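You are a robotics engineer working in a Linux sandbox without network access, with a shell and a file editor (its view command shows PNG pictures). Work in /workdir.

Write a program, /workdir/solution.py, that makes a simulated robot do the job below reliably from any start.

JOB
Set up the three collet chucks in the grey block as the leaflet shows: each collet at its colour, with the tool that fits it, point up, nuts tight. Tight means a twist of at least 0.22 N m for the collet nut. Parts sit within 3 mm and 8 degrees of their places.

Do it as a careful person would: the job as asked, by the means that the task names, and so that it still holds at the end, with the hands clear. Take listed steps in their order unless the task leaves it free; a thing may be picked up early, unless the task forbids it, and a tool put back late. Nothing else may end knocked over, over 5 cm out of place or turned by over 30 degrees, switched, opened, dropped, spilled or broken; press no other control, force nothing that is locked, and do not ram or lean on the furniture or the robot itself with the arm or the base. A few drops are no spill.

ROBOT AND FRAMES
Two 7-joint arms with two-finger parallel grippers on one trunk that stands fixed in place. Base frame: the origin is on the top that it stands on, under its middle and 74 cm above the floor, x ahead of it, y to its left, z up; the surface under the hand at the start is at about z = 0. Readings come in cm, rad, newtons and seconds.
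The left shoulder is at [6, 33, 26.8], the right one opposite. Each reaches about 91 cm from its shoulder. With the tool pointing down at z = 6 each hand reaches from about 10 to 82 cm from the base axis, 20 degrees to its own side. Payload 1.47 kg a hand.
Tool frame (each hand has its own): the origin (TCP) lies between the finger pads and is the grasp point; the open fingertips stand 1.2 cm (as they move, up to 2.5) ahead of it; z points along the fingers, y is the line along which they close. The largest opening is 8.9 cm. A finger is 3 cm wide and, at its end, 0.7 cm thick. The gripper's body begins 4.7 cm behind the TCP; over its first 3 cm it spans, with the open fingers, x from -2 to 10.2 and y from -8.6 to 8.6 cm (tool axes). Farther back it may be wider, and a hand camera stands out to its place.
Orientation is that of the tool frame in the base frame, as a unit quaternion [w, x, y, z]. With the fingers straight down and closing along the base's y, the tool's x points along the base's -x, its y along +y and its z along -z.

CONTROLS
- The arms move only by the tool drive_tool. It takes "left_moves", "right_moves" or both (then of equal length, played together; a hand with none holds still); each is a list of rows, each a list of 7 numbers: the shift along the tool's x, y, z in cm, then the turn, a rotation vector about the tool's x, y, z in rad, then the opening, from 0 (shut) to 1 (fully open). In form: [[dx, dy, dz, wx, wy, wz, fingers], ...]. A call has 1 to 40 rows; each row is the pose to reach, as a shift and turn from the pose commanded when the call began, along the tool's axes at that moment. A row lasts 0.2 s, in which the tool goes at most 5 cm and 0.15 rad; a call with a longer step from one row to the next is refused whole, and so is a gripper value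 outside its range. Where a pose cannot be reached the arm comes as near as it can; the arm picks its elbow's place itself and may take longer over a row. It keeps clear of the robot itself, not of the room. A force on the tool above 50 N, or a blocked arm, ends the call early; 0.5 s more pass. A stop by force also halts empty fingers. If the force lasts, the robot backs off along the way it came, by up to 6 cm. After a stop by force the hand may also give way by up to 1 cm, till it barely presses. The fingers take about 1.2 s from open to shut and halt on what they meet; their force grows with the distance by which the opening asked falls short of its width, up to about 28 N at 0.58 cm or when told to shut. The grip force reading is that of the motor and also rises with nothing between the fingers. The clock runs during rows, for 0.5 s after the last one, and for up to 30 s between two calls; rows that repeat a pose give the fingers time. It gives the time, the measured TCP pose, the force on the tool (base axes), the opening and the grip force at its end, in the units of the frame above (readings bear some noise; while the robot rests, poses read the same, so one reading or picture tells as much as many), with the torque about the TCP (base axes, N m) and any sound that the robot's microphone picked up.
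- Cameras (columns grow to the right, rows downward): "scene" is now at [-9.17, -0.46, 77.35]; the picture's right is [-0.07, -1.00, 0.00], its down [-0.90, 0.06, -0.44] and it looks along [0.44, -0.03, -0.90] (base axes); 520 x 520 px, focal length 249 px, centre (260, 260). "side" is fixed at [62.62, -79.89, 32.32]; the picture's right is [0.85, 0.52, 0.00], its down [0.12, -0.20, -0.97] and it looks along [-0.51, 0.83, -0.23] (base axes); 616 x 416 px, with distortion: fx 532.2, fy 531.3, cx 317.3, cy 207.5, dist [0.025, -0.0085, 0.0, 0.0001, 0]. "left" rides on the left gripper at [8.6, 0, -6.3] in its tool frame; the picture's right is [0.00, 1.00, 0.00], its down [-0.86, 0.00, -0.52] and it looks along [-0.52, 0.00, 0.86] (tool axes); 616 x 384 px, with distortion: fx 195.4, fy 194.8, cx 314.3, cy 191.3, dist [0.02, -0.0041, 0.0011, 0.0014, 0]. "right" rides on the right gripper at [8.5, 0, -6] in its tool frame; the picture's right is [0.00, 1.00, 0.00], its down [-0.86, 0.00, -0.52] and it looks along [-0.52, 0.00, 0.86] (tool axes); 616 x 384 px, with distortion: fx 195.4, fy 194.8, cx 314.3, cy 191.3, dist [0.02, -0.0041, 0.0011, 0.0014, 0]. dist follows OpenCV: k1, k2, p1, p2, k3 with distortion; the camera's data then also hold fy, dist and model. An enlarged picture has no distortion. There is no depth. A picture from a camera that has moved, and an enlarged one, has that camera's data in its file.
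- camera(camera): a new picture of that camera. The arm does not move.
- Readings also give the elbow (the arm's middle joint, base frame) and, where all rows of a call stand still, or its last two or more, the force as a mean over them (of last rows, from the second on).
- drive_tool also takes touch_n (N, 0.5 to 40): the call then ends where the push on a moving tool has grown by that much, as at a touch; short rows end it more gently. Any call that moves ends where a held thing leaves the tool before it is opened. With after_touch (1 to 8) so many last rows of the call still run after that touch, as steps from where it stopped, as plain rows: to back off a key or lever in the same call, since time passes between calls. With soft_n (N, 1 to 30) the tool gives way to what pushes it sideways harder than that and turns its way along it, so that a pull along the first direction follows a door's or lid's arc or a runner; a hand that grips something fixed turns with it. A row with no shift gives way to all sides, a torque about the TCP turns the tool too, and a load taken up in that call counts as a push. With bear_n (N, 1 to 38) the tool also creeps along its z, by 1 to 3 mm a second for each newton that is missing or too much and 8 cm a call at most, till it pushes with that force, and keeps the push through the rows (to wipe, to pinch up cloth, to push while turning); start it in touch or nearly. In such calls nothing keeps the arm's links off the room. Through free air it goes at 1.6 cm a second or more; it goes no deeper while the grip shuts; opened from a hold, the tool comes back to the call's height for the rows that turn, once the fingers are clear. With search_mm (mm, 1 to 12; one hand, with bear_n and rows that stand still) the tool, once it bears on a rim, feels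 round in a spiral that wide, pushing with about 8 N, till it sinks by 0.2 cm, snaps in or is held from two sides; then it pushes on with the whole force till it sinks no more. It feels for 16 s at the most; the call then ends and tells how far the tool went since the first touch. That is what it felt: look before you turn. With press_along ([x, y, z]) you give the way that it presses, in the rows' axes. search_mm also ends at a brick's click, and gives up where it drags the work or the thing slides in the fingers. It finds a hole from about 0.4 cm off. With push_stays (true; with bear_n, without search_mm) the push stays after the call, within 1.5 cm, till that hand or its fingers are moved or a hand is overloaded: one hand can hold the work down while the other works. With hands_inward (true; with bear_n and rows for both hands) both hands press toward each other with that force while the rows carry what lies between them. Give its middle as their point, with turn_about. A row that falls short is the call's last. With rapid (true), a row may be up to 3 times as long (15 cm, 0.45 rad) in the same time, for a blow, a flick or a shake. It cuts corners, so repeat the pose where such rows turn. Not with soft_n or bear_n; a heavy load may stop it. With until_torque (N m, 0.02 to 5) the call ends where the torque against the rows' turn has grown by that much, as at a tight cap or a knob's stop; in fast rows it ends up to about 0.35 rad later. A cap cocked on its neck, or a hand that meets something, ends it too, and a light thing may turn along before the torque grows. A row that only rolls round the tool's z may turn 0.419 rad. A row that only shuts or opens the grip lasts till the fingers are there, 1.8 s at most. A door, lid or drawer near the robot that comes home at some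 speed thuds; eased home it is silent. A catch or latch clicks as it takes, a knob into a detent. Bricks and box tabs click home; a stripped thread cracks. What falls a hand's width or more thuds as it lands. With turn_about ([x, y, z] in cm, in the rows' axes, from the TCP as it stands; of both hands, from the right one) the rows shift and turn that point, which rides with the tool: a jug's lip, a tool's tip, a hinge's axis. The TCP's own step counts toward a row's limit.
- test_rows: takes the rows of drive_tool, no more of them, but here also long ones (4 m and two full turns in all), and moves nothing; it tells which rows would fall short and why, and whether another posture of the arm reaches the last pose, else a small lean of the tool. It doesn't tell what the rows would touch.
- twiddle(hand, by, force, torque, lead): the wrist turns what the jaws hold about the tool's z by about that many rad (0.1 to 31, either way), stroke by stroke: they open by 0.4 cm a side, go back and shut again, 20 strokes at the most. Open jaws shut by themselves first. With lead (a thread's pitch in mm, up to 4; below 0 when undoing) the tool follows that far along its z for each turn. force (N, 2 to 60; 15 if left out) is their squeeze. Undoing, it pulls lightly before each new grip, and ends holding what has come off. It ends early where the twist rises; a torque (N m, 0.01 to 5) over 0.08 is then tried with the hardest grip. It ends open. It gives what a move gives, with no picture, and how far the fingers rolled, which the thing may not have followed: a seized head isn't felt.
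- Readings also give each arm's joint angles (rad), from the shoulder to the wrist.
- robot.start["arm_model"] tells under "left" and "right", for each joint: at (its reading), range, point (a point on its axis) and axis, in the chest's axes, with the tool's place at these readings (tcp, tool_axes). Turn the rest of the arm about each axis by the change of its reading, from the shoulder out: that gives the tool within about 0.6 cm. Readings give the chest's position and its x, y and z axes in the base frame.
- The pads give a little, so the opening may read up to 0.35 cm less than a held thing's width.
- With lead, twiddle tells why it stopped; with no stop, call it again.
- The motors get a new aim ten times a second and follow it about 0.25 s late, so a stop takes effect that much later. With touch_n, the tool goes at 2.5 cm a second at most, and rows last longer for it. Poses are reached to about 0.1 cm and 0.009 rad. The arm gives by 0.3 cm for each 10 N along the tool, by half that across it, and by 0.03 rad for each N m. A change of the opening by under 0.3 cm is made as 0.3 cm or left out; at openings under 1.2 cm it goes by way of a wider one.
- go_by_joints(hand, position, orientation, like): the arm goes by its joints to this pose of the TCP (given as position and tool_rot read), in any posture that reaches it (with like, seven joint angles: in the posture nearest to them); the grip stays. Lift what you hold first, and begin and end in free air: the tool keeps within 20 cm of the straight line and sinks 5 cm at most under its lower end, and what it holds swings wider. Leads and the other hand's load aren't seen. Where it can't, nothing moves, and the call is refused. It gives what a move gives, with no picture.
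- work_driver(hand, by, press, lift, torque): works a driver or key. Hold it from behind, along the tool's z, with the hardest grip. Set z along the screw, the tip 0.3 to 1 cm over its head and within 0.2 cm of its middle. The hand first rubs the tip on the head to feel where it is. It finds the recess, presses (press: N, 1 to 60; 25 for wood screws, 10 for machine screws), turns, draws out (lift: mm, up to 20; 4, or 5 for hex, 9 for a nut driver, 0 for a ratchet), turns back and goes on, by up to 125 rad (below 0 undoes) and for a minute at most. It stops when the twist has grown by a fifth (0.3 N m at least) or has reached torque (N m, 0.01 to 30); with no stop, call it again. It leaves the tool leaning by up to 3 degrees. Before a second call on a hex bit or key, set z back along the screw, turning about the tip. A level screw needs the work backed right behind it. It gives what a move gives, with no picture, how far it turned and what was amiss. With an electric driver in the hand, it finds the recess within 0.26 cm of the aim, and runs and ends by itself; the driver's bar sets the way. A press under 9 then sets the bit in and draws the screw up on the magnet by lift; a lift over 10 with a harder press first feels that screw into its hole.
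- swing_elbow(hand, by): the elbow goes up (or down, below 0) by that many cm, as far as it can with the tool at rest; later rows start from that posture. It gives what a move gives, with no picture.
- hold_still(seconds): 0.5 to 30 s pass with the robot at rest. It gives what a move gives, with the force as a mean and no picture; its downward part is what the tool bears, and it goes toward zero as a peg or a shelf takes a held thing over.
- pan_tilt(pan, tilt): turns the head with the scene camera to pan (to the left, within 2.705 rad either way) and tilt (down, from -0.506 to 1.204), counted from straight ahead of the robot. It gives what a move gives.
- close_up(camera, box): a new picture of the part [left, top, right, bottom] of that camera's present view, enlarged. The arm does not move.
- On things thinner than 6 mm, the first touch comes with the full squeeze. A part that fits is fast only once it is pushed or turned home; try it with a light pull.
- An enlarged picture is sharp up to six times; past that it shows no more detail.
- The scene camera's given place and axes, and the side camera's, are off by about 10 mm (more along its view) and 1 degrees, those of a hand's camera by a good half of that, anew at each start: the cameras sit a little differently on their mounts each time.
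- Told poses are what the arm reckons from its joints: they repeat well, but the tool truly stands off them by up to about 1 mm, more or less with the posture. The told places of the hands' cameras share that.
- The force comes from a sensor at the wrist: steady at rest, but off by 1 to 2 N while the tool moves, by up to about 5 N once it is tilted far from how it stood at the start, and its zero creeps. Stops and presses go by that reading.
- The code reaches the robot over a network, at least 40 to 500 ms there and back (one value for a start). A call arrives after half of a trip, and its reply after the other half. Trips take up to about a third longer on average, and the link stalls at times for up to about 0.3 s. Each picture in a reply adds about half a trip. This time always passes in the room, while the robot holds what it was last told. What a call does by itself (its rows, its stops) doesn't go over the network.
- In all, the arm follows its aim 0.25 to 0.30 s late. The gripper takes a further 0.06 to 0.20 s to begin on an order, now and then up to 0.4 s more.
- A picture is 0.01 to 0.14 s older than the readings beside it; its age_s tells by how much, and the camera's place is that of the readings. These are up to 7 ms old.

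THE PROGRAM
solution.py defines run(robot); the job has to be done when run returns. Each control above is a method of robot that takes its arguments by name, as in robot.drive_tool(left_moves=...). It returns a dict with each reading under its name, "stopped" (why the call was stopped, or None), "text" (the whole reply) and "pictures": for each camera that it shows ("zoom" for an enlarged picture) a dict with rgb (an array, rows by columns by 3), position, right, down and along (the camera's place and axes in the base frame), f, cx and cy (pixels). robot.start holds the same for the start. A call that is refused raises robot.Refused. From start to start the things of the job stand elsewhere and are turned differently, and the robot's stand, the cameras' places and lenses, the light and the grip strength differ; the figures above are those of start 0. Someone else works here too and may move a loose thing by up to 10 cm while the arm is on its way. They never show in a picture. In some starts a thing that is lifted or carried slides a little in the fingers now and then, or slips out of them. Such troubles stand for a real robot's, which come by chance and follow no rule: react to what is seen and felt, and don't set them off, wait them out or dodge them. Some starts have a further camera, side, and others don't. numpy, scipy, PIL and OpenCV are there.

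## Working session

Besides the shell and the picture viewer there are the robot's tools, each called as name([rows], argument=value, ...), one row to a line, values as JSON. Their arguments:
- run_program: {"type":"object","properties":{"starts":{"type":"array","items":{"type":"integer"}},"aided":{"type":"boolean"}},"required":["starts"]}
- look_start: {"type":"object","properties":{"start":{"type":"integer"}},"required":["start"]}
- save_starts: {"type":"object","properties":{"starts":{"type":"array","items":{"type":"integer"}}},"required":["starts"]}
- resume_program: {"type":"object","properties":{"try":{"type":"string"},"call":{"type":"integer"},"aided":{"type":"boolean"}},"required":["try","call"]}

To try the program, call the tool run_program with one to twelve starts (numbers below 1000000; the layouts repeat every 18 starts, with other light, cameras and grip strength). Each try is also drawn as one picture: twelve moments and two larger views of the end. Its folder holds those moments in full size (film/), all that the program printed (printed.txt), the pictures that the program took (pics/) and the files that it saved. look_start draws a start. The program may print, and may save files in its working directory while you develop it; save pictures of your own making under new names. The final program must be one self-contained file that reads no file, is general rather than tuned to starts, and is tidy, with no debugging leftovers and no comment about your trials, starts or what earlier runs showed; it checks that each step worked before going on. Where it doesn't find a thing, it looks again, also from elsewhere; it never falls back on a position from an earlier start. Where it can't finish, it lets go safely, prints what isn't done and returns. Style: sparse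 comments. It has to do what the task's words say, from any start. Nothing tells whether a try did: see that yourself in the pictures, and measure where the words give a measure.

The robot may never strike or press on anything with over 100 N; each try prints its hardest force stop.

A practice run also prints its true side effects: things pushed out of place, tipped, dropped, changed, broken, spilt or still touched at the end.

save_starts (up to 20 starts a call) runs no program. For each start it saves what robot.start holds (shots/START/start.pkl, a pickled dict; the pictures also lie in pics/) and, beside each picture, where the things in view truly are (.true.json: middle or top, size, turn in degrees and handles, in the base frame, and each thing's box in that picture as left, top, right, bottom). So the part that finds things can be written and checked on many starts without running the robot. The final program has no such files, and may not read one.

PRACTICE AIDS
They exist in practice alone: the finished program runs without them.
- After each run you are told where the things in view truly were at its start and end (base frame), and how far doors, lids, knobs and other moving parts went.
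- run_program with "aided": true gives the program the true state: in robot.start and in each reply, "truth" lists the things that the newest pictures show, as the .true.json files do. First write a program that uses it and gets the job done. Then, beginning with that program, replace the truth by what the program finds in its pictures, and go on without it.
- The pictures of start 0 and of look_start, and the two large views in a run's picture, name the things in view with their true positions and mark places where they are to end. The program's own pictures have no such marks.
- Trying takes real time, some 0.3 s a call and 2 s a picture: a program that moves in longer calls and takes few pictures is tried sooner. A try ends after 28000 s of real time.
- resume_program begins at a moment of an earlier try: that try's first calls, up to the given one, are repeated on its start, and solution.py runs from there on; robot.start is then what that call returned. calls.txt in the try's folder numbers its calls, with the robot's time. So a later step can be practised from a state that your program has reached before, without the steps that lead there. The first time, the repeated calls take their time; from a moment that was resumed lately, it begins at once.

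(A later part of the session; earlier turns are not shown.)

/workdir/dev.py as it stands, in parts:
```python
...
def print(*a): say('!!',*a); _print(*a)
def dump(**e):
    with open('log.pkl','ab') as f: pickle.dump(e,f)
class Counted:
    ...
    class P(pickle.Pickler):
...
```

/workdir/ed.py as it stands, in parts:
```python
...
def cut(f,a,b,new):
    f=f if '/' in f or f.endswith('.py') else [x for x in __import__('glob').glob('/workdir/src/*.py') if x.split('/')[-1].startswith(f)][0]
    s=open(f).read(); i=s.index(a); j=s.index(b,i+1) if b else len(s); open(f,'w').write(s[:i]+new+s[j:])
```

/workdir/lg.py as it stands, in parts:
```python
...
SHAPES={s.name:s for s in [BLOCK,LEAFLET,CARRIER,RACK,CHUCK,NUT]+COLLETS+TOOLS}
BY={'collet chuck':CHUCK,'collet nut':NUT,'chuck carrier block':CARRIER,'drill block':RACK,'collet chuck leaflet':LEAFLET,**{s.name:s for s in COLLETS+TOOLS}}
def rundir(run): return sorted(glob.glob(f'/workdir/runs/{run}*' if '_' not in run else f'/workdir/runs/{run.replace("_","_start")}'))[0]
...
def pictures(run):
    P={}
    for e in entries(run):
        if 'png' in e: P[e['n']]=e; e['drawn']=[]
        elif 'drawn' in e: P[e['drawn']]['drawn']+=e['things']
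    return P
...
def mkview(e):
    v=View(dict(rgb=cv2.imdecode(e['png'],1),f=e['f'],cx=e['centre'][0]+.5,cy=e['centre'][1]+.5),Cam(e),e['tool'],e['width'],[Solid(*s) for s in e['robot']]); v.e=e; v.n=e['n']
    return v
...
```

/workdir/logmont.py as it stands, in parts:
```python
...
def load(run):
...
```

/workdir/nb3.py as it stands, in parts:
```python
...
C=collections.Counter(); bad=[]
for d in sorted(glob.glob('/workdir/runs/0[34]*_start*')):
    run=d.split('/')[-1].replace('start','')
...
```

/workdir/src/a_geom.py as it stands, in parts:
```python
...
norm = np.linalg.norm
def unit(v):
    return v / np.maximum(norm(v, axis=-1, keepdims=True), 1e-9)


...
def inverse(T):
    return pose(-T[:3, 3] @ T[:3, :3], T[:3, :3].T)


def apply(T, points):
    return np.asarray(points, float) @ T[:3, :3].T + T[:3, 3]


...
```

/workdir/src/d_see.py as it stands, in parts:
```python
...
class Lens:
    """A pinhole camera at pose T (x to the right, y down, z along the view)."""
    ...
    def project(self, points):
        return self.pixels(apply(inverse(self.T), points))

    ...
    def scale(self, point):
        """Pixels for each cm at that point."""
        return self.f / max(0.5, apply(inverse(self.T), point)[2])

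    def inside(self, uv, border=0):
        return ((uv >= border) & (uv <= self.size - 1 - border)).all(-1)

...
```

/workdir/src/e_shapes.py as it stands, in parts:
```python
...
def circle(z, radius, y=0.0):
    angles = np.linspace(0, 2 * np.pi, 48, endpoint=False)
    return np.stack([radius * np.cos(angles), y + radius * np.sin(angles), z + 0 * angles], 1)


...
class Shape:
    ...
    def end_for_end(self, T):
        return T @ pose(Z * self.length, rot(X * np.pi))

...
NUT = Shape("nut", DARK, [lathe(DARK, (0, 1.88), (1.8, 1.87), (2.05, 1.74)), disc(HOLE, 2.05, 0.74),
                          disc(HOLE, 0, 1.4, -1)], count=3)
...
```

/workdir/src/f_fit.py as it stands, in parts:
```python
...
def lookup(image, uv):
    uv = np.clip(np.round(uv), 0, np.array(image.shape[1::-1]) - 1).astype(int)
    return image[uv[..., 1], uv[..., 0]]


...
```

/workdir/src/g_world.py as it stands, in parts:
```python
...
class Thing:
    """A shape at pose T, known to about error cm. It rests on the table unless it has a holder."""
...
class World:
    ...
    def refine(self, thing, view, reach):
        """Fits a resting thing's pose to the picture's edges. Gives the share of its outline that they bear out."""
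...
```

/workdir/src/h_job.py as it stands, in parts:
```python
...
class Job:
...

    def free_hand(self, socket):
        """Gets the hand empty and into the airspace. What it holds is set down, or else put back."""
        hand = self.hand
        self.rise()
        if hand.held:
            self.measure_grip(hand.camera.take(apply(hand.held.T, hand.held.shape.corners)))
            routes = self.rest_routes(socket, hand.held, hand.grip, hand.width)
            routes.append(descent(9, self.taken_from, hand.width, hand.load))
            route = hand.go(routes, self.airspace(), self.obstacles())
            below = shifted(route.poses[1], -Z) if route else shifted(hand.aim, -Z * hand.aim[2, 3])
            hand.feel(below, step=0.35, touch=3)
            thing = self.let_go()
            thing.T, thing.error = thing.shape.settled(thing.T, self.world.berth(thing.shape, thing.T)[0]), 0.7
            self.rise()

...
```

View /workdir/v/a.png

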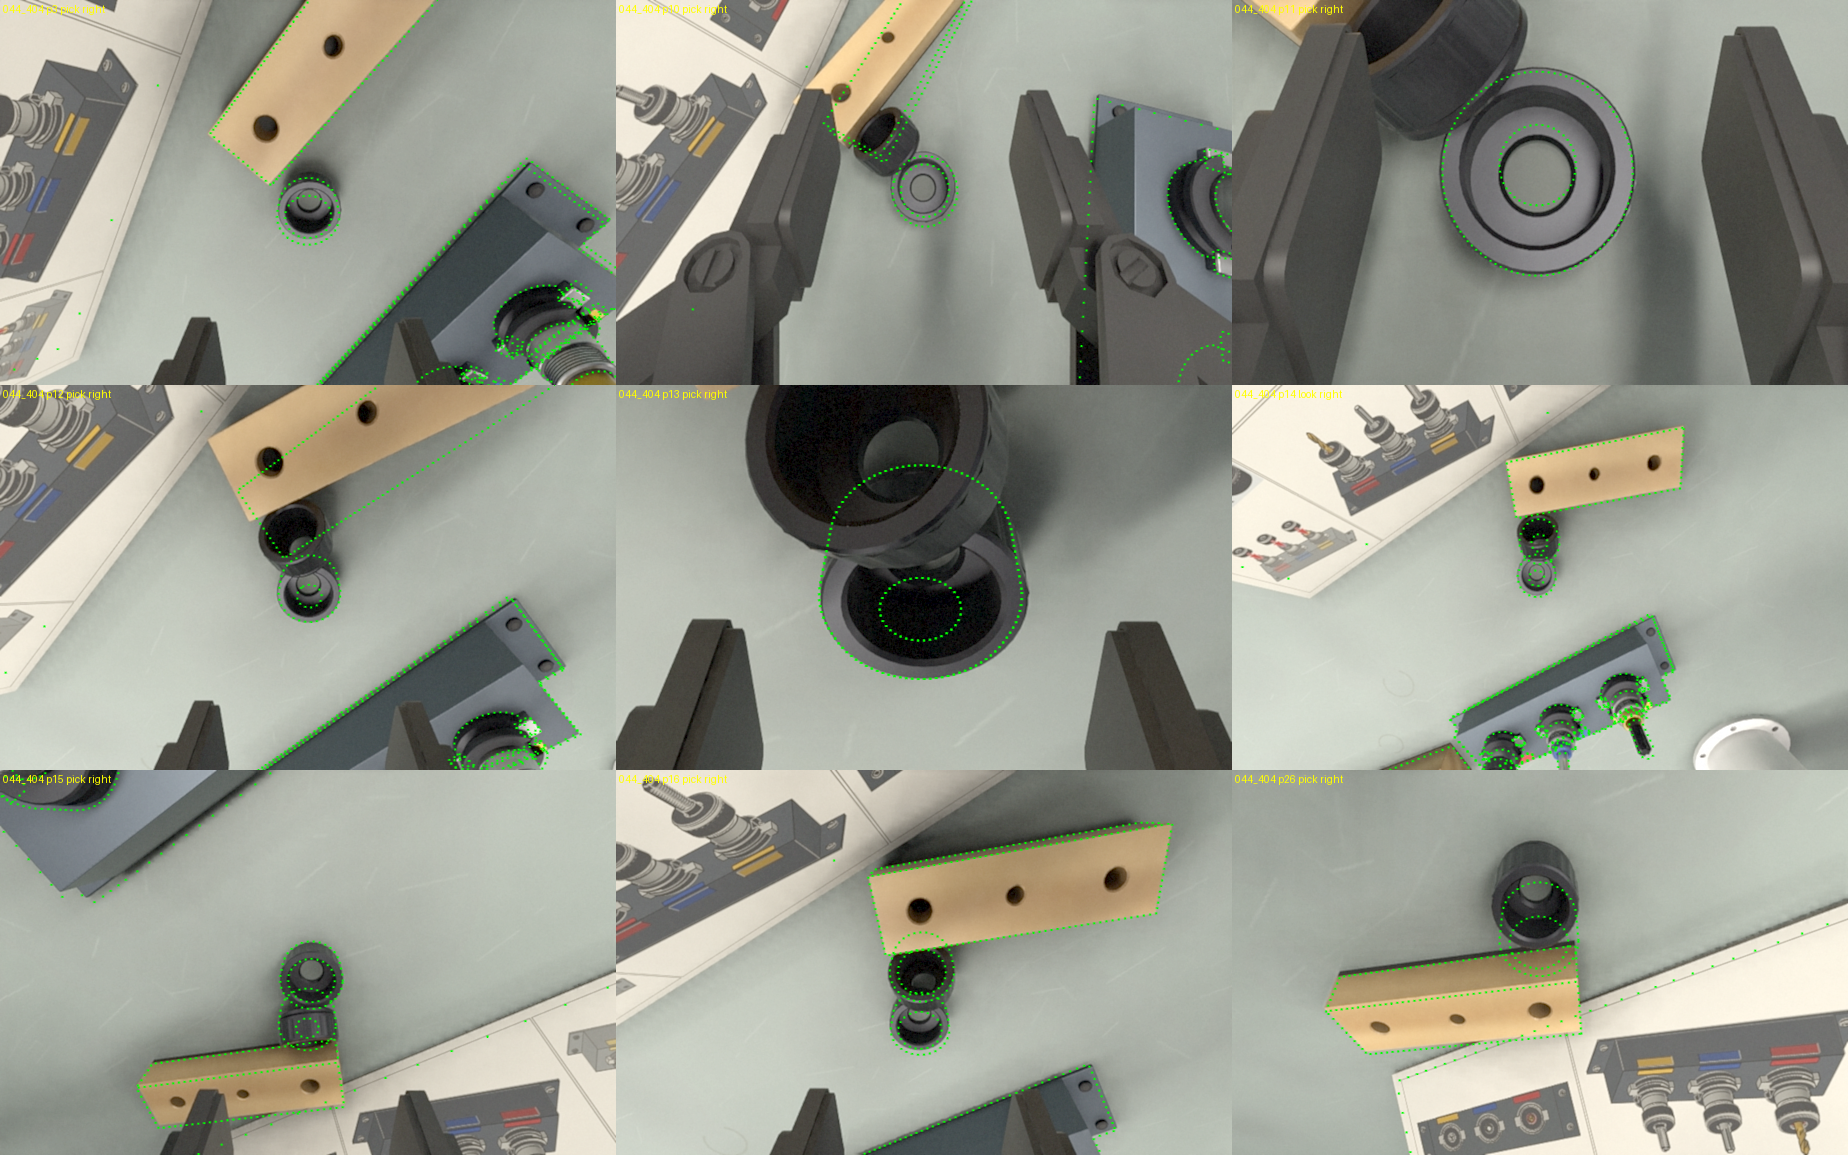

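```bash
cd /workdir; cat > nb4.py <<'E'
from lg import *
import collections,os
C=collections.defaultdict(list)
if not os.path.exists('/tmp/nb4.pkl'):
  D=[]
  for d in sorted(glob.glob('/workdir/runs/0[34]*_start*')):
    run=d.split('/')[-1].replace('start','')
    try: P=pictures(run)
    except Exception as e: continue
    for n,e in P.items():
        if not e.get('truth') or not e['tag'].startswith(('insert','free_hand','pick','look')): continue
        held=e['tag'].startswith(('insert','free'))
        for T in [T for s,T in e['drawn'] if s=='nut'][:1 if held else 9]:
            m=apply(T,NUT.middle); L=Lens(e['T'],e['f'],e['centre'],(616,384))
            c=[t for t in e['truth'] if t['name']=='collet nut' and norm(t['centre']-m)<1.0]
            if not c or 20<c[0]['tilt']<160 or L.scale(m)<12 or not L.inside(L.project(m),25) or abs(T[2,2])<.9: continue
            if c[0]['tilt']<20 and L.scale(m)<25 and np.random.rand()<.6: continue
            v=mkview(e)
            if not held:
                w=World(); t=Thing(NUT,T); w.things=[t]; s=w.refine(t,v,0.5); s=w.refine(t,v,0.25); T=t.T
                if s<.4: continue
            eye=apply(inverse(T),v.T[:3,3]); z=NUT.length*(eye[2]>1)
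            uv=v.project(apply(T,[circle(z,r) for r in np.arange(.9,1.61,.1)])).astype('f4')
            D.append((run,n,held,c[0]['tilt']<45,L.scale(m),abs(unit(eye-z*Z)[2]),[cv2.remap(cv2.GaussianBlur(v.tones.mean(2),(0,0),b),uv,None,cv2.INTER_LINEAR) for b in (0.8,max(.8,.04*L.scale(m)))]))
  pickle.dump(D,open('/tmp/nb4.pkl','wb'))
D=pickle.load(open('/tmp/nb4.pkl','rb'))
for run,n,held,up,sc,fa,Ls in D:
    l0,l1=[np.log(L+.01) for L in Ls]
    C[held,sc>25,up].append([np.median(np.abs(l0[[1,3]]-l0[7])),np.median(np.ptp(l1,axis=0)),np.median(np.ptp(l1[1:],axis=0)),np.percentile(np.ptp(l1[1:],axis=0),30)])
    if not up and C[held,sc>25,up][-1][2]<.6: print(run,n,round(sc),round(fa,2),np.array(C[held,sc>25,up][-1]))
for k in sorted(C): print(k,len(C[k]),*[np.percentile(a,[0,5,50,95,100]) for a in np.array(C[k]).T])
E
rm -f /tmp/nb4.pkl; python3 nb4.py
```

```text
(False, np.False_, False) 12 [0.09 0.41 1.47 1.87 1.92] [0.99 1.09 1.77 2.25 2.32] [0.95 1.02 1.7  2.23 2.32] [0.67 0.76 1.05 1.37 1.45]
(False, np.False_, True) 249 [0.01 0.01 0.03 0.07 0.3 ] [0.02 0.03 0.05 0.11 0.39] [0.02 0.03 0.05 0.1  0.37] [0.   0.02 0.04 0.07 0.22]
(False, np.True_, False) 12 [0.23 0.67 2.38 2.52 2.57] [1.28 1.37 2.42 2.61 2.64] [1.28 1.37 2.38 2.54 2.6 ] [1.1  1.12 1.84 2.36 2.46]
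(False, np.True_, True) 168 [0.01 0.03 0.06 0.15 0.22] [0.02 0.05 0.1  0.23 0.39] [0.02 0.04 0.09 0.2  0.35] [0.02 0.03 0.06 0.16 0.28]
(True, np.True_, False) 69 [0.36 0.56 1.56 2.19 2.67] [0.74 0.99 1.81 2.51 2.97] [0.68 0.97 1.81 2.49 2.97] [0.49 0.67 1.52 2.19 2.55]
(True, np.True_, True) 157 [0.04 0.04 0.08 0.14 0.25] [0.04 0.07 0.13 0.27 0.42] [0.04 0.06 0.11 0.22 0.39] [0.01 0.03 0.08 0.16 0.21]
```

```bash
cd /workdir; wc -l src/*.py; cat src/f_fit.py
```

```text
   137 src/a_geom.py
    98 src/b_kin.py
   388 src/c_hand.py
   163 src/d_see.py
   146 src/e_shapes.py
   271 src/f_fit.py
   263 src/g_world.py
   700 src/h_job.py
  2166 total


# ---------------------------------------------------------------- fitting shapes to pictures

def lookup(image, uv):
    uv = np.clip(np.round(uv), 0, np.array(image.shape[1::-1]) - 1).astype(int)
    return image[uv[..., 1], uv[..., 0]]


def nudge(p):
    return pose(p[:3], rot(p[3:6]))


class Edges:
    """Points on a shape's outlines, and where the picture shows an edge within reach (cm) of each."""

    def __init__(self, view, shape, seen, reach, behind=None, hidden=None):
        self.view = view
        scale = view.f / max(3.0, apply(seen, shape.middle)[2])
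        self.points, self.normals, inner, outer = self.sample(view, shape, seen, behind)
        at = view.pixels(apply(seen, self.points))
        keep = view.inside(at, 4) & (inner != outer)
        if hidden is not None:
            keep &= ~lookup(hidden, at)
        self.points, self.normals, at, inner, outer = (a[keep] for a in (self.points, self.normals, at, inner, outer))
        self.expected, self.scale = len(at), scale
        self.found, self.weights = at, np.zeros(len(at))
        if len(at):
            self.search(at, inner, outer, max(2.0, reach * scale))

    @staticmethod
    def sample(view, shape, seen, behind):
        drawn = list(shape.outlines(view, seen))
        order = np.zeros(view.size[::-1], np.uint8)
        for k, (_, uv, _) in enumerate(drawn):
            fill(order, uv, k + 1)
        materials = np.array([TABLE] + [piece[0] for piece in drawn])
        parts = []
        for k, (material, uv, corners) in enumerate(drawn):
            sides = np.roll(uv, -1, 0) - uv
            lengths = np.maximum(norm(sides, axis=1), 1e-6)
            ends = np.cumsum(lengths)
            along = np.arange(1.5, ends[-1], max(3, ends[-1] / 300))
            side = np.searchsorted(ends, along)
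            share = 1 - (ends[side] - along) / lengths[side]
            points = corners[side] + share[:, None] * (np.roll(corners, -1, 0) - corners)[side]
            normals = unit(sides[side, ::-1] * (1, -1))
            at = view.pixels(apply(seen, points))
            beyond = lookup(order, at + 2 * normals)
            outer = materials[beyond]
            if behind is not None:
                outer = np.where(beyond == 0, lookup(behind, at + 2 * normals), outer)
            keep = (lookup(order, at - 1.5 * normals) == k + 1) & (beyond <= k) & (points[:, 2] > shape.sunk)
            parts.append((points[keep], normals[keep], np.full(keep.sum(), material), outer[keep]))
        return (np.concatenate(column) for column in zip(*parts))

    def search(self, at, inner, outer, reach):
        offsets = np.arange(-reach - 4, reach + 4.01, 0.5)
        along = self.normals[:, ::-1] * (1, -1)
        profile = 0
        for aside in (-1.2, 0, 1.2):
            uv = (at[:, None] + offsets[:, None] * self.normals[:, None] + aside * along[:, None]).astype(np.float32)
            profile = profile + cv2.remap(self.view.tones, uv[..., 0], uv[..., 1], cv2.INTER_LINEAR,
                                          borderMode=cv2.BORDER_REPLICATE) / 3
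        contrast = SHADES[inner] - SHADES[outer]
        coloured = np.isin(inner, COLOURED) | np.isin(outer, COLOURED)
        contrast = unit(contrast - 0.8 * coloured[:, None] * contrast.mean(1, keepdims=True))
        drop = -2 * gaussian_filter1d(np.einsum("ntc,nc->nt", profile, contrast), 2, axis=1, order=1)
        vague = (inner == STEEL) & (outer != DARK) & ~coloured | (outer == UNKNOWN)
        drop = np.where(vague[:, None], np.abs(drop), drop)
        peaks = (drop >= np.roll(drop, 1, 1)) & (drop > np.roll(drop, -1, 1)) & (np.abs(offsets) <= reach)
        merit = np.where(peaks, np.minimum(drop, 0.12 + 0.3 * drop), 0) * np.exp(-0.7 * (offsets / reach) ** 2)
        best, rows = np.clip(merit.argmax(1), 1, len(offsets) - 2), np.arange(len(at))
        a, b, c = (drop[rows, best + k] for k in (-1, 0, 1))
        off = offsets[best] + 0.25 * np.clip((a - c) / np.minimum(a - 2 * b + c, -1e-6), -2, 2)
        self.found = at + off[:, None] * self.normals
        self.weights = np.where(merit.max(1) > 0.012, np.clip(b / 0.06, 0, 1), 0)

    def misses(self, seen):
        return ((self.view.pixels(apply(seen, self.points)) - self.found) * self.normals).sum(1)

    def support(self, seen, even=False):
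        """The share of the outline that lies on edges of the picture; if even, all four sides count alike."""
        on = (np.abs(self.misses(seen)) < 0.8 + 0.03 * self.scale) * np.minimum(1, 2 * self.weights)
        if not even:
            return on.sum() / max(self.expected, 20)
        sides = np.round(np.arctan2(*self.normals.T) * 2 / np.pi).astype(int) % 4
        return (np.bincount(sides, on, 4) / np.maximum(np.bincount(sides, minlength=4), 4)).mean()


def adjust(all_edges, place, spread, p, tolerance):
    """The parameters p (expected within spread of zero) whose pose place(p) puts the outlines on their edges."""
    def misses(q):
        return np.concatenate([edges.misses(place(q)) for edges in all_edges])

    spread = np.asarray(spread, float)
    sure = np.concatenate([edges.weights * min(1, 40 / (edges.expected + 1)) for edges in all_edges])
    for leeway in (2 * tolerance, tolerance):
        r = misses(p)
        J = np.transpose([(misses(p + 1e-3 * spread * axis) - r) / 1e-3 if s else 0 * r
                          for s, axis in zip(spread, np.eye(len(p)))])
        relative, step = p / np.maximum(spread, 1e-9), 0 * p
        for _ in range(4):
            weighted = J.T * sure / (1 + ((r + J @ step) / leeway) ** 2) / 0.5 ** 2
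            step = -np.linalg.solve(weighted @ J + np.eye(len(p)), weighted @ r + relative)
        p = p + step * spread
    return p


def fit(view, shape, place, spread, reach, masks, even=False):
    """Fits the parameters of the shape's pose place(p) to the picture. Gives them and their support."""
    p, back = np.zeros(len(spread)), inverse(view.T)
    for near in (reach, 0.7 * reach, 0.45 * reach, 0.25 * reach + 0.03, 0.1 * reach + 0.05, 0.08):
        edges = Edges(view, shape, back @ place(p), near, *masks)
        p = adjust([edges], lambda q: back @ place(q), spread, p, max(0.6, 0.3 * near * edges.scale))
    return p, edges.support(back @ place(p), even)


def fit_pose(view, shape, starts, frame, spread, reach, masks, enough=2.0, even=False):
    """The best fit from any of the starts (the likeliest first), and its support.

    spread tells how far the shape may shift along and turn about the frame's axes, and spin about its own."""
    best = 0.0, starts[0]
    for rank, start in enumerate(starts):
        def moved(p):
            return frame @ nudge(p) @ inverse(frame) @ start @ pose(turn=rot(Z * p[6]))

        p, support = fit(view, shape, moved, spread, reach, masks, even)
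        if support > best[0] + 0.02 + 0.002 * rank:
            best = support, moved(p)
        if support > enough:
            break
    return best[::-1]


def spun_to_slots(view, T):
    """The chuck's pose T, spun so that its slots lie on the edges that the picture shows round its flange."""
    light = np.log(cv2.GaussianBlur(view.tones.mean(2), (0, 0), 1) + 0.03)
    outward, eye = np.array([heading(rad(a)) for a in range(360)]), apply(inverse(T), view.T[:3, 3])
    rings = [(radius, z, side * Z) for radius in (1.85, 2.05) for z, side in ((6.7, 1), (4.8, -1))]
    shank, score = [Solid.rod(2 * Z, 9.6 * Z, 1.55)], 0
    for radius, z, normal in rings + [(2.3, 5.0, outward), (2.3, 6.5, outward)]:
        ring = radius * outward + z * Z
        rays, uv = unit(eye - ring), view.project(apply(T, ring)).astype(np.float32)
        seen = ((rays * normal).sum(1) > 0.2) & view.inside(uv, 2) & ~lookup(view.blocked, uv)
        seen &= clearance(np.linspace(ring, ring + 5 * rays, 12, axis=1), 0, shank) > 0.08
        shades = cv2.remap(light, uv[None, :, 0], uv[None, :, 1], cv2.INTER_LINEAR)[0]
        change = np.sqrt(ramp(np.abs(gaussian_filter1d(shades, 1.5, order=1, mode="wrap")), 0, 0.15))
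        change = gaussian_filter1d(np.where(seen, change, 0.3), 1.5, mode="wrap")
        half = round(np.degrees(np.arcsin(0.805 / radius)))
        score = score + sum(np.roll(change, -a) for a in (90 - half, 90 + half, 270 - half, 270 + half))
    return T @ pose(turn=rot(Z * rad(score.argmax())))


def point_forward(view, shape, T):
    """A lying tool's pose T, turned end for end if the picture shows its flutes beginning on the foot's side."""
    middle, axis = apply(T, shape.middle), T[:3, 2]
    across, angles = unit(np.cross(axis, view.T[:3, 3] - middle)), np.linspace(-1, 1, 21)[:, None]
    ring = shape.radius * (np.cos(angles) * np.cross(across, axis) + np.sin(angles) * across)
    uv = view.project(middle + np.linspace(-2.6, 2.6, 131)[:, None, None] * axis + ring).astype(np.float32)
    seen = view.inside(uv) & ~lookup(view.blocked, uv)
    light = np.log(cv2.remap(view.tones.mean(2), uv, None, cv2.INTER_LINEAR) + 0.1)
    fine, coarse = (gaussian_filter1d(light, blur, axis=0, order=1) for blur in (3, 12))
    change = np.abs(fine - coarse).mean(1)
    if seen.mean() > 0.95 and change[15:50].max() > 1.3 * change[-50:-15].max():
        return shape.end_for_end(T)
    return T


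def hollow_end_down(view, T, hidden):
    """A nut's pose T, turned end for end if the picture shows a hollow top or a flat foot."""
    eye = apply(inverse(T), view.T[:3, 3])
    level = NUT.length * (eye[2] > NUT.length / 2)
    uv = view.project(apply(T, [circle(level, radius) for radius in (0.95, 1.2, 1.58)])).astype(np.float32)
    seen = (view.inside(uv) & ~lookup(hidden | view.blocked, uv)).all(0)
    if seen.mean() < 0.35 or view.scale(T[:3, 3]) < 12 or abs(unit(eye - level * Z)[2]) < 0.25:
        return T
    light = np.log(cv2.remap(cv2.GaussianBlur(view.tones.mean(2), (0, 0), 0.8), uv, None, cv2.INTER_LINEAR) + 0.01)
    contrast = np.median(np.abs(light[:2] - light[2])[:, seen])
    return NUT.end_for_end(T) if (contrast > 0.42 if level else contrast < 0.22) else T


def mount_from_fingers(views, mount):
    """The camera's true pose in the tool frame, from pictures of its own fingers, and how well they bear it out."""
    def outline(view, mount, reach):
        view.T = view.tool @ mount
        return Edges(view, fingers_shape(view.width), inverse(mount), reach, None, view.linkage())

    aside = np.arange(-1.35, 1.4, 0.15)
    shifts, score = np.array(list(itertools.product(aside, aside, np.arange(-3.25, 3.3, 0.25)))), 0
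    for view in views:
        edges = outline(view, mount, 0)
        light = cv2.GaussianBlur(np.minimum(view.tones.mean(2), 0.9), (0, 0), 0.05 * edges.scale)
        uv = view.pixels(apply(inverse(mount), edges.points[::4]) - shifts[:, None])
        out = 0.1 * edges.scale * edges.normals[::4]
        score = score + ((lookup(light, uv + out) - lookup(light, uv - out)) * view.inside(uv)).mean(1)
    mount, p = mount @ pose(shifts[score.argmax()]), np.zeros(6)
    for reach in (0.2, 0.14, 0.1, 0.07, 0.06):
        all_edges = [outline(view, mount @ nudge(p), reach) for view in views]
        tolerance = max(0.5, 0.3 * reach * all_edges[0].scale)
        p = adjust(all_edges, lambda q: inverse(mount @ nudge(q)), [1] * 3 + [0.012] * 3, p, tolerance)
    return mount @ nudge(p), np.mean([edges.support(inverse(mount @ nudge(p))) for edges in all_edges])


# gain: the area (cm2) explained; share: of a full match; seen, bare: shares in view and showing the table
Match = namedtuple("Match", "shape T gain share seen bare clutter")


class Evidence:
    """What each pixel tells for each material, beyond what the known things (the backdrop) account for."""

    def __init__(self, view, backdrop):
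        self.view, self.open = view, (backdrop == TABLE).astype(np.float32)
        self.gains = view.likeness - np.take_along_axis(view.likeness, backdrop[None], 0)
        self.gains = np.where(backdrop == TABLE, self.gains, np.maximum(self.gains, 0))
        self.gains[TABLE] = (view.likeness[TABLE] - 1) * self.open
        self.seen = (backdrop != UNKNOWN).astype(np.float32)

    def spots(self, shape, count, least):
        """Pixels that show most of the shape's key material."""
        size = 0.6 if shape is BLOCK else np.clip(np.ptp(shape.keyed, axis=0)[:2].min() / 3, 0.3, 4)
        height = min(shape.anchor[2], 2.5 if shape.round else 20)
        view, found = self.view, []
        blur = np.clip(size * view.scale(view.at_height(view.size / 2, height)), 1.5, 40)
        small = cv2.resize(np.maximum(self.gains[shape.key], 0), None, fx=1.5 / blur, fy=1.5 / blur,
                           interpolation=cv2.INTER_AREA)
        small = cv2.GaussianBlur(small, (0, 0), 1.5)
        for _ in range(count):
            v, u = np.unravel_index(small.argmax(), small.shape)
            if small[v, u] < least:
                break
            found.append((np.array([u, v]) + 0.5) * blur / 1.5 - 0.5)
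            cv2.circle(small, (int(u), int(v)), 5, 0, -1)
        return found

    def match(self, shape, poses, reach):
        """The best match of the poses, each shifted level by up to reach."""
        view, middle = self.view, np.mean([apply(T, shape.middle) for T in poses], 0)
        eye, scale = view.T[:3, 3], 28 / shape.span
        spread = max(norm(apply(T, shape.middle) - middle) for T in poses)
        half, slide = int(36 + spread * scale), int(np.ceil(reach * scale))
        aimed = pose(eye, rot(swing(view.T[:3, 2], unit(middle - eye))) @ view.T[:3, :3])
        lens = Lens(aimed, scale * norm(middle - eye), (half, half), (2 * half + 1,) * 2)
        side = 2 * (half + slide) + 1
        fine = (np.stack(np.meshgrid(*[np.arange(2 * side)] * 2, indexing="xy"), -1) - side + 0.5) / 2 / lens.f
        uv = view.project(apply(aimed, 10 * np.dstack([fine, np.ones(fine.shape[:2])]))).astype(np.float32)

        def warped(image):
            return cv2.resize(cv2.remap(image, uv, None, cv2.INTER_LINEAR), (side, side), interpolation=cv2.INTER_AREA)

        gains = {m: warped(self.gains[m]) for m in {TABLE} | {piece[0] for piece in shape.pieces}}
        worth = {TABLE: 0.5, STEEL: 0.6, HOLE: 0.7, **dict.fromkeys((RED, BLUE, YELLOW), 2.0)}
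        best = None
        for T in poses:
            stencil = shape.paint(np.zeros(lens.size, np.uint8), lens, T)
            masks = {m: stencil == m for m in gains}
            masks[TABLE] = masks[TABLE] & (cv2.dilate(stencil, np.ones((9, 9))) > 0)
            score = sum(worth.get(m, 1) * cv2.matchTemplate(gains[m], mask.astype(np.float32), cv2.TM_CCORR)
                        for m, mask in masks.items() if mask.any())
            if best is None or score.max() > best[0]:
                best = score.max(), np.unravel_index(score.argmax(), score.shape), T, masks
        gain, (v, u), T, masks = best
        window = np.s_[v:v + 2 * half + 1, u:u + 2 * half + 1]
        due = sum(worth.get(m, 1) * (0.4 if m == STEEL else 1) * mask for m, mask in masks.items() if m != TABLE)
        shown = (due * warped(self.open)[window]).sum() / due.sum()
        centre = apply(T, shape.middle)
        moved = lens.at_height(lens.project(centre) + (u - slide, v - slide), centre[2])
        seen, bare = ((due * warped(image)[window]).sum() / due.sum()
                      for image in (self.seen, self.gains[TABLE] + self.open))
        return Match(shape, shifted(T, moved - centre), gain / scale ** 2, gain / due.sum() / max(shown, 0.5),
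                     seen, bare, -gains[TABLE][window][masks[TABLE]].mean())
```

```bash
cd /workdir; cat nb3.py; echo ------; cat nb4.py; cat build.sh chk.sh res.sh dev.py
```

```text
from lg import *
import collections
C=collections.Counter(); bad=[]
for d in sorted(glob.glob('/workdir/runs/0[34]*_start*')):
    run=d.split('/')[-1].replace('start','')
    try: P=pictures(run)
    except Exception as e: continue
    for n,e in P.items():
        if not e.get('truth') or not e['tag'].startswith(('insert','free_hand','pick')): continue
        Ts=[T for s,T in e['drawn'] if s=='nut']
        if not Ts: continue
        T=Ts[0] if not e['tag'].startswith('pick') else Ts[-1]; m=apply(T,NUT.middle)
        c=[t for t in e['truth'] if t['name']=='collet nut' and norm(t['centre']-m)<1.5]
        if not c or 45<c[0]['tilt']<135: continue
        v=mkview(e); hidden=np.zeros_like(v.blocked)
        if not e['tag'].startswith('pick'):
            halves = [(m, np.maximum(corners, (0, -99, -99)), n) for m, corners, n in fingers_shape(v.width).pieces]
            hidden = cv2.dilate(Shape("fingers", DARK, halves, [None]).paint(v.linkage().astype(np.uint8), v, v.tool, 1), np.ones((7, 7))) > 0
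        U=hollow_end_down(v,T,hidden); tr=c[0]['tilt']<45
        k=(e['tag'].split()[0],'true up' if tr else 'true inv','was ok' if (T[2,2]>0)==tr else 'was wrong','now ok' if (U[2,2]>0)==tr else 'now wrong'); C[k]+=1
        if k[3]=='now wrong': bad.append((run,n,k[0]))
for k in sorted(C): print(k,C[k])
print(bad[:30])
------
from lg import *
import collections,os
C=collections.defaultdict(list)
if not os.path.exists('/tmp/nb4.pkl'):
  D=[]
  for d in sorted(glob.glob('/workdir/runs/0[34]*_start*')):
    run=d.split('/')[-1].replace('start','')
    try: P=pictures(run)
    except Exception as e: continue
    for n,e in P.items():
        if not e.get('truth') or not e['tag'].startswith(('insert','free_hand','pick','look')): continue
        held=e['tag'].startswith(('insert','free'))
        for T in [T for s,T in e['drawn'] if s=='nut'][:1 if held else 9]:
            m=apply(T,NUT.middle); L=Lens(e['T'],e['f'],e['centre'],(616,384))
            c=[t for t in e['truth'] if t['name']=='collet nut' and norm(t['centre']-m)<1.0]
            if not c or 20<c[0]['tilt']<160 or L.scale(m)<12 or not L.inside(L.project(m),25) or abs(T[2,2])<.9: continue
            if c[0]['tilt']<20 and L.scale(m)<25 and np.random.rand()<.6: continue
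            v=mkview(e)
            if not held:
                w=World(); t=Thing(NUT,T); w.things=[t]; s=w.refine(t,v,0.5); s=w.refine(t,v,0.25); T=t.T
                if s<.4: continue
            eye=apply(inverse(T),v.T[:3,3]); z=NUT.length*(eye[2]>1)
            uv=v.project(apply(T,[circle(z,r) for r in np.arange(.9,1.61,.1)])).astype('f4')
            D.append((run,n,held,c[0]['tilt']<45,L.scale(m),abs(unit(eye-z*Z)[2]),[cv2.remap(cv2.GaussianBlur(v.tones.mean(2),(0,0),b),uv,None,cv2.INTER_LINEAR) for b in (0.8,max(.8,.04*L.scale(m)))]))
  pickle.dump(D,open('/tmp/nb4.pkl','wb'))
D=pickle.load(open('/tmp/nb4.pkl','rb'))
for run,n,held,up,sc,fa,Ls in D:
    l0,l1=[np.log(L+.01) for L in Ls]
    C[held,sc>25,up].append([np.median(np.abs(l0[[1,3]]-l0[7])),np.median(np.ptp(l1,axis=0)),np.median(np.ptp(l1[1:],axis=0)),np.percentile(np.ptp(l1[1:],axis=0),30)])
    if not up and C[held,sc>25,up][-1][2]<.6: print(run,n,round(sc),round(fa,2),np.array(C[held,sc>25,up][-1]))
for k in sorted(C): print(k,len(C[k]),*[np.percentile(a,[0,5,50,95,100]) for a in np.array(C[k]).T])
#!/bin/bash
# build.sh [extra files...] -> solution.py
cd /workdir; cat src/*.py "$@" > solution.py; python3 -m py_compile solution.py && wc -l solution.py
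#!/bin/bash
# chk.sh RUN : troubles of each start
for d in /workdir/runs/$1_start*; do echo "== $(basename $d) $(tail -1 $d/say.txt | cut -c1-30)"; grep -E "!!|STOPPED|REFUSED|DRAG|SEARCH|sound|TEST" $d/say.txt | grep -v "torque asked\|All three" | cut -c1-${2:-130}; done
#!/bin/bash
# res.sh RUN CALL FILLS
echo "resume('$1',$2,$3)" > /tmp/res.py; ./build.sh dev.py /tmp/res.py


# ======== development harness
import pickle, time, sys, os, traceback
np.set_printoptions(precision=2,suppress=True,linewidth=170)
SHAPES={s.name:s for s in [BLOCK,LEAFLET,CARRIER,RACK,CHUCK,NUT]+COLLETS+TOOLS}
class Dev: truth=None; calls=0; pics=0; job=None; t0=time.time(); robot=None
def say(*a):
    with open('say.txt','a') as f: _print(f'[{Dev.calls} p{Dev.pics-1} {time.time()-Dev.t0:.0f}s]',*a,file=f)
_print=print
def print(*a): say('!!',*a); _print(*a)
def dump(**e):
    with open('log.pkl','ab') as f: pickle.dump(e,f)
class Counted:
    def __init__(s,r): s.r=r; s.start=r.start; s.Refused=r.Refused
    def __getattr__(s,n):
        f=getattr(s.r,n)
        def g(**a):
            Dev.calls+=1
            try: r=f(**a)
            except s.Refused as e: say('REFUSED',n,np.round(a.get('position',0),1),e); raise
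            if n=='test_rows' and 'every row is in reach' not in r['text']: say('TEST',r['text'][r['text'].find('(row'):][:150].replace('\n',' '))
            if r.get('stopped') and 'as much as was asked' not in r['stopped']: say('STOPPED',n,r['stopped'][:200],r['left_width'],r['right_width'])
            if 'search_mm' in a: say('SEARCH',r['left_position'],r['right_position'],[l for l in r['text'].split('\n') if not l.startswith(('left','right','chest','head','t:'))],r['stopped'])
            if n=='twiddle': say('twiddle',r[a['hand']+'_position'],r[a['hand']+'_joint angles'][6],r['text'].split('head pan')[-1][20:].replace('\n',' '))
            if r.get('truth'): Dev.truth=r['truth']
            snd=[l for l in r.get('text','').split('\n') if 'sound' in l or 'heard' in l]
            if snd: say(snd)
            return r
        return g
def shp(s): return s.name if s.name in SHAPES and SHAPES[s.name] is s else (s.name,s.key,s.pieces)
_take=Camera.take
def take(self,points):
    v=_take(self,points); h=self.hand; v.n=Dev.pics; Dev.pics+=1
    dump(tag=f'{sys._getframe(1).f_code.co_name} {h.name}',png=cv2.imencode('.png',v.rgb.astype('u1'))[1],f=v.f,centre=v.centre,T=v.T,tool=v.tool,width=v.width,n=v.n,tint=self.tint,
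         robot=[(s.T,s.half,s.slack) for s in h.arm()+h.other.body()+POLE],state=state(Dev.job),calls=Dev.calls,truth=Dev.truth)
    return v
Camera.take=take
def wrapf(owner,name,report):
    f=getattr(owner,name) if owner else globals()[name]
    def g(*a,**k):
        r=f(*a,**k); report(r,*a,**k); return r
    setattr(owner,name,g) if owner else globals().__setitem__(name,g)
def fitrep(r,view,shape,starts,frame,*a,**k):
    T,s=r; D=inverse(frame)@T@inverse(starts[0])@frame
    if sys._getframe(2).f_code.co_name!='sight': say(' fit',shape.name,'sup %.2f'%s,'foot',T[:3,3],'d',(T[:3,3]-starts[0][:3,3])@frame[:3,:3],'deg',np.degrees(rotvec(D[:3,:3])).round(1))
    dump(drawn=view.n,things=[(shp(shape),T)])
wrapf(None,'fit_pose',fitrep)
def obsrep(r,w,view,*a,**k):
    say('observe eye',view.T[:3,3].round(),'missing',[s.name for s in w.due if w.missing(s)]); dump(drawn=view.n,things=[(shp(t.shape),t.T) for t in w.things])
wrapf(World,'observe',obsrep)
def refrep(r,w,thing,view,reach):
    if sys._getframe(2).f_code.co_name!='explain': say(' refine',thing.shape.name,'sup %.2f'%r,thing.T[:3,3],vs(thing.shape,thing.T)); dump(drawn=view.n,things=[(shp(thing.shape),thing.T)])
wrapf(World,'refine',refrep)
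wrapf(None,'mount_from_fingers',lambda r,*a:say('mount',r[0][:3,3],'%.2f'%r[1]))
def gorep(r,h,routes,*a,**k):
    c=sys._getframe(2).f_code.co_name
    if c!='park' or not r: say('go',c,h.name,'FAILED' if not r else f'{r.poses[-1][:3,3].round(1)} yaw {np.degrees(bearing(-r.poses[-1][:3,0])):.0f} pitch {np.degrees(np.arcsin(r.poses[-1][2,0])):.0f} cost {r.cost:.1f}')
wrapf(Hand,'go',gorep)
def feelrep(r,h,*a,**k):
    if not r or h.held: say(' feel',r,'tcp',h.T[:3,3],'foot',h.held and h.held.T[:3,3],'F',h.readings[h.name+'_ft_force'],'w',h.width)
wrapf(Hand,'feel',feelrep)
TRUE={'collet chuck':CHUCK,'collet nut':NUT,**{s.name:s for s in COLLETS+TOOLS}}
def vs(shape,T,R=np.eye(3)):
    m=apply(T,shape.middle); c=[t for t in Dev.truth or [] if TRUE.get(t['name']) is shape]
    if not c: return ''
    t=min(c,key=lambda t:norm(t['centre']-m)); return f"true-est {(t['centre']-m)@R} tilt {t['tilt']}/{np.degrees(angle_between(T[:3,2],Z)):.1f}"+(f" yaw {wrap(rad(t['yaw']+90)-bearing(T[:,0]),np.pi)*57.3:.1f}" if shape is CHUCK else '')
_mg=Job.measure_grip
def mg(j,view):
    h=j.hand; R=h.T[:3,:3]; a=vs(h.held.shape,h.held.T,R); _mg(j,view); say(' GRIP prior',a,'| post',vs(h.held.shape,h.held.T,R))
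Job.measure_grip=mg
_fp=fit_pose
def sightrep(r,j,socket,part,view,felt): say(' SIGHT',felt,part.shape.name,'sup %.2f'%r[1],'dz %.2f'%(r[0][2,3]-part.seat),vs(part.shape,r[0]))
wrapf(Job,'sight',sightrep)
import io
def state(job):
    class P(pickle.Pickler):
        def persistent_id(s,o):
            if isinstance(o,Hand): return 'hand',o.name
            if isinstance(o,Shape) and SHAPES.get(o.name) is o: return 'shape',o.name
            if isinstance(o,type) and o.__name__ in('Thing','Shape','World','Socket','Part'): return 'class',o.__name__
        def reducer_override(s,o):
            if type(o) is Part: return Part,tuple(o)
            if type(o) in(Thing,Shape,World,Socket): return object.__new__,(type(o),),o.__dict__
            return NotImplemented
    b=io.BytesIO(); P(b).dump(({k:v for k,v in job.__dict__.items() if k not in('stands','slants')},{h.name:(h.aim,h.opening,(h.held,h.grip,h.grasp),h.camera.mount,h.camera.tint,h.camera.calibrated) for h in job.hands})); return b.getvalue()
def restore(job,data):
    H={h.name:h for h in job.hands}
    class U(pickle.Unpickler):
        def persistent_load(s,p): return H[p[1]] if p[0]=='hand' else SHAPES[p[1]] if p[0]=='shape' else globals()[p[1]]
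    d,hs=U(io.BytesIO(data)).load()
    if d['bare'].shape!=job.bare.shape: d['bare']=np.pad(d['bare'],((2,2),(7,7))); d['world'].last_seen=d['last_seen']
    for s in d['sockets']: s.__dict__.setdefault('vain_searches',0)
    d.setdefault('tried_grips',[]); job.__dict__.update(d)
    for n,h in H.items(): h.aim,h.opening,(h.held,h.grip,h.grasp),h.camera.mount,h.camera.tint,h.camera.calibrated=hs[n]
def checkpoint(name):
    f=getattr(Job,name)
    def g(job,socket,*a,**k):
        say('=====',name,socket.name,socket.filled); dump(checkpoint=Dev.calls,state=state(job)); return f(job,socket,*a,**k)
    setattr(Job,name,g)
checkpoint('fill'); checkpoint('tighten')
_init=Job.__init__
def init(job,robot):
    Dev.job=job; _init(job,robot)
    if RESUME:
        with open(RESUME[0],'rb') as f:
            while (e:=pickle.load(f)).get('checkpoint',e.get('calls'))!=RESUME[1]: pass
        restore(job,e['state']); Dev.calls=RESUME[1]
Job.__init__=init
RESUME=None
SABOTAGE=[]   # (socket name, stage): the part is dropped on the way, once
_insert=Job.insert
def insert(job,socket):
    key=socket.name,socket.filled
    if key in SABOTAGE:
        SABOTAGE.remove(key); h=job.hand; rng=np.random.default_rng(Dev.calls)
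        to=job.seat_pose(socket,0)[:3,3]-h.aim[:3,3]; to[2]=0
        routes=[Route(rng.uniform(),[shifted(turned(h.aim,h.aim[:3,1]*rng.uniform(-.15,.15),h.aim[:3,3]),to*f+rng.normal(0,2,3)*(1,1,0)+Z*rng.uniform(1,6))],h.width) for f in [rng.uniform(.1,.9)]*12]
        h.go(routes,job.airspace()); say('SABOTAGE drop',h.held.shape.name,h.held.middle)
        h.robot.drive_tool(**{h.name+'_moves':[[0]*6+[min(1,h.width/OPENING+.2)]]*3}); h.set_gap(0)
    return _insert(job,socket)
Job.insert=insert
_run=run
def run(robot):
    for n in('left','right'):
        if n not in robot.start['pictures']: robot.start['pictures'][n]=robot.camera(camera=n)['pictures'][n]
    _run(Counted(robot)); say('end')
wrapf(Job,'drag',lambda r,j,t:say('DRAG',r,t.shape.name,[(x['name'],x['centre'],x['tilt']) for x in Dev.truth or [] if TRUE.get(x['name']) is t.shape]))
def resume(run,call,fills=99):
    global RESUME
    RESUME=(f'/workdir/runs/{run}/log.pkl',call); f=Job.fill; n=[0]
    def g(job,socket):
        n[0]+=1
        if n[0]>fills: raise Trouble('dev stop')
        return f(job,socket)
    Job.fill=g
```

```bash
cd /workdir; cat > /tmp/e.py <<'EOF'
from ed import *
cut('f_fit','    uv = view.project(apply(T, [circle(level, radius) for radius in (0.95, 1.2, 1.58)]))','def mount_from_fingers','''    uv = view.project(apply(T, [circle(level, radius) for radius in np.linspace(1.0, 1.6, 7)])).astype(np.float32)
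    seen, scale = (view.inside(uv) & ~lookup(hidden | view.blocked, uv)).all(0), view.scale(T[:3, 3])
    if seen.mean() < 0.35 or scale < 12 or abs(unit(eye - level * Z)[2]) < 0.25:
        return T
    light = cv2.GaussianBlur(view.tones.mean(2), (0, 0), max(0.8, 0.04 * scale))
    contrast = np.median(np.ptp(np.log(cv2.remap(light, uv, None, cv2.INTER_LINEAR) + 0.01), axis=0)[seen])
    return NUT.end_for_end(T) if (contrast > 0.55 if level else contrast < 0.35) else T


''')
EOF
cat ed.py; PYTHONPATH=. python3 /tmp/e.py; grep -n -A14 "def hollow_end_down" src/f_fit.py; ./build.sh dev.py; time python3 nb3.py
```

```text
def sub(f,a,b,n=1):
    f=f if '/' in f or f.endswith('.py') else [x for x in __import__('glob').glob('/workdir/src/*.py') if x.split('/')[-1].startswith(f)][0]
    s=open(f).read(); assert s.count(a)>=1,(f,a); assert n==0 or s.count(a)==n,(f,a,s.count(a)); open(f,'w').write(s.replace(a,b))
def cut(f,a,b,new):
    f=f if '/' in f or f.endswith('.py') else [x for x in __import__('glob').glob('/workdir/src/*.py') if x.split('/')[-1].startswith(f)][0]
    s=open(f).read(); i=s.index(a); j=s.index(b,i+1) if b else len(s); open(f,'w').write(s[:i]+new+s[j:])
170:def hollow_end_down(view, T, hidden):
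171-    """A nut's pose T, turned end for end if the picture shows a hollow top or a flat foot."""
172-    eye = apply(inverse(T), view.T[:3, 3])
173-    level = NUT.length * (eye[2] > NUT.length / 2)
174-    uv = view.project(apply(T, [circle(level, radius) for radius in np.linspace(1.0, 1.6, 7)])).astype(np.float32)
175-    seen, scale = (view.inside(uv) & ~lookup(hidden | view.blocked, uv)).all(0), view.scale(T[:3, 3])
176-    if seen.mean() < 0.35 or scale < 12 or abs(unit(eye - level * Z)[2]) < 0.25:
177-        return T
178-    light = cv2.GaussianBlur(view.tones.mean(2), (0, 0), max(0.8, 0.04 * scale))
179-    contrast = np.median(np.ptp(np.log(cv2.remap(light, uv, None, cv2.INTER_LINEAR) + 0.01), axis=0)[seen])
180-    return NUT.end_for_end(T) if (contrast > 0.55 if level else contrast < 0.35) else T
181-
182-
183-def mount_from_fingers(views, mount):
184-    """The camera's true pose in the tool frame, from pictures of its own fingers, and how well they bear it out."""
2302 solution.py
('free_hand', 'true inv', 'was ok', 'now ok') 3
('free_hand', 'true up', 'was ok', 'now ok') 3
('insert', 'true inv', 'was wrong', 'now ok') 59
('insert', 'true inv', 'was wrong', 'now wrong') 8
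('insert', 'true up', 'was ok', 'now ok') 156
('pick', 'true inv', 'was ok', 'now ok') 8
('pick', 'true inv', 'was wrong', 'now ok') 11
('pick', 'true up', 'was ok', 'now ok') 964
('pick', 'true up', 'was ok', 'now wrong') 5
[('031_102', 58, 'pick'), ('031_102', 68, 'pick'), ('031_110', 26, 'pick'), ('040_245', 35, 'pick'), ('040_250', 51, 'pick'), ('043_404', 118, 'insert'), ('043_404', 158, 'insert'), ('043_404', 174, 'insert'), ('043_404', 182, 'insert'), ('043_404', 204, 'insert'), ('043_404', 209, 'insert'), ('043_404', 226, 'insert'), ('043_409', 86, 'insert')]
real	1m22.003s
user	1m19.170s
sys	0m2.060s
```

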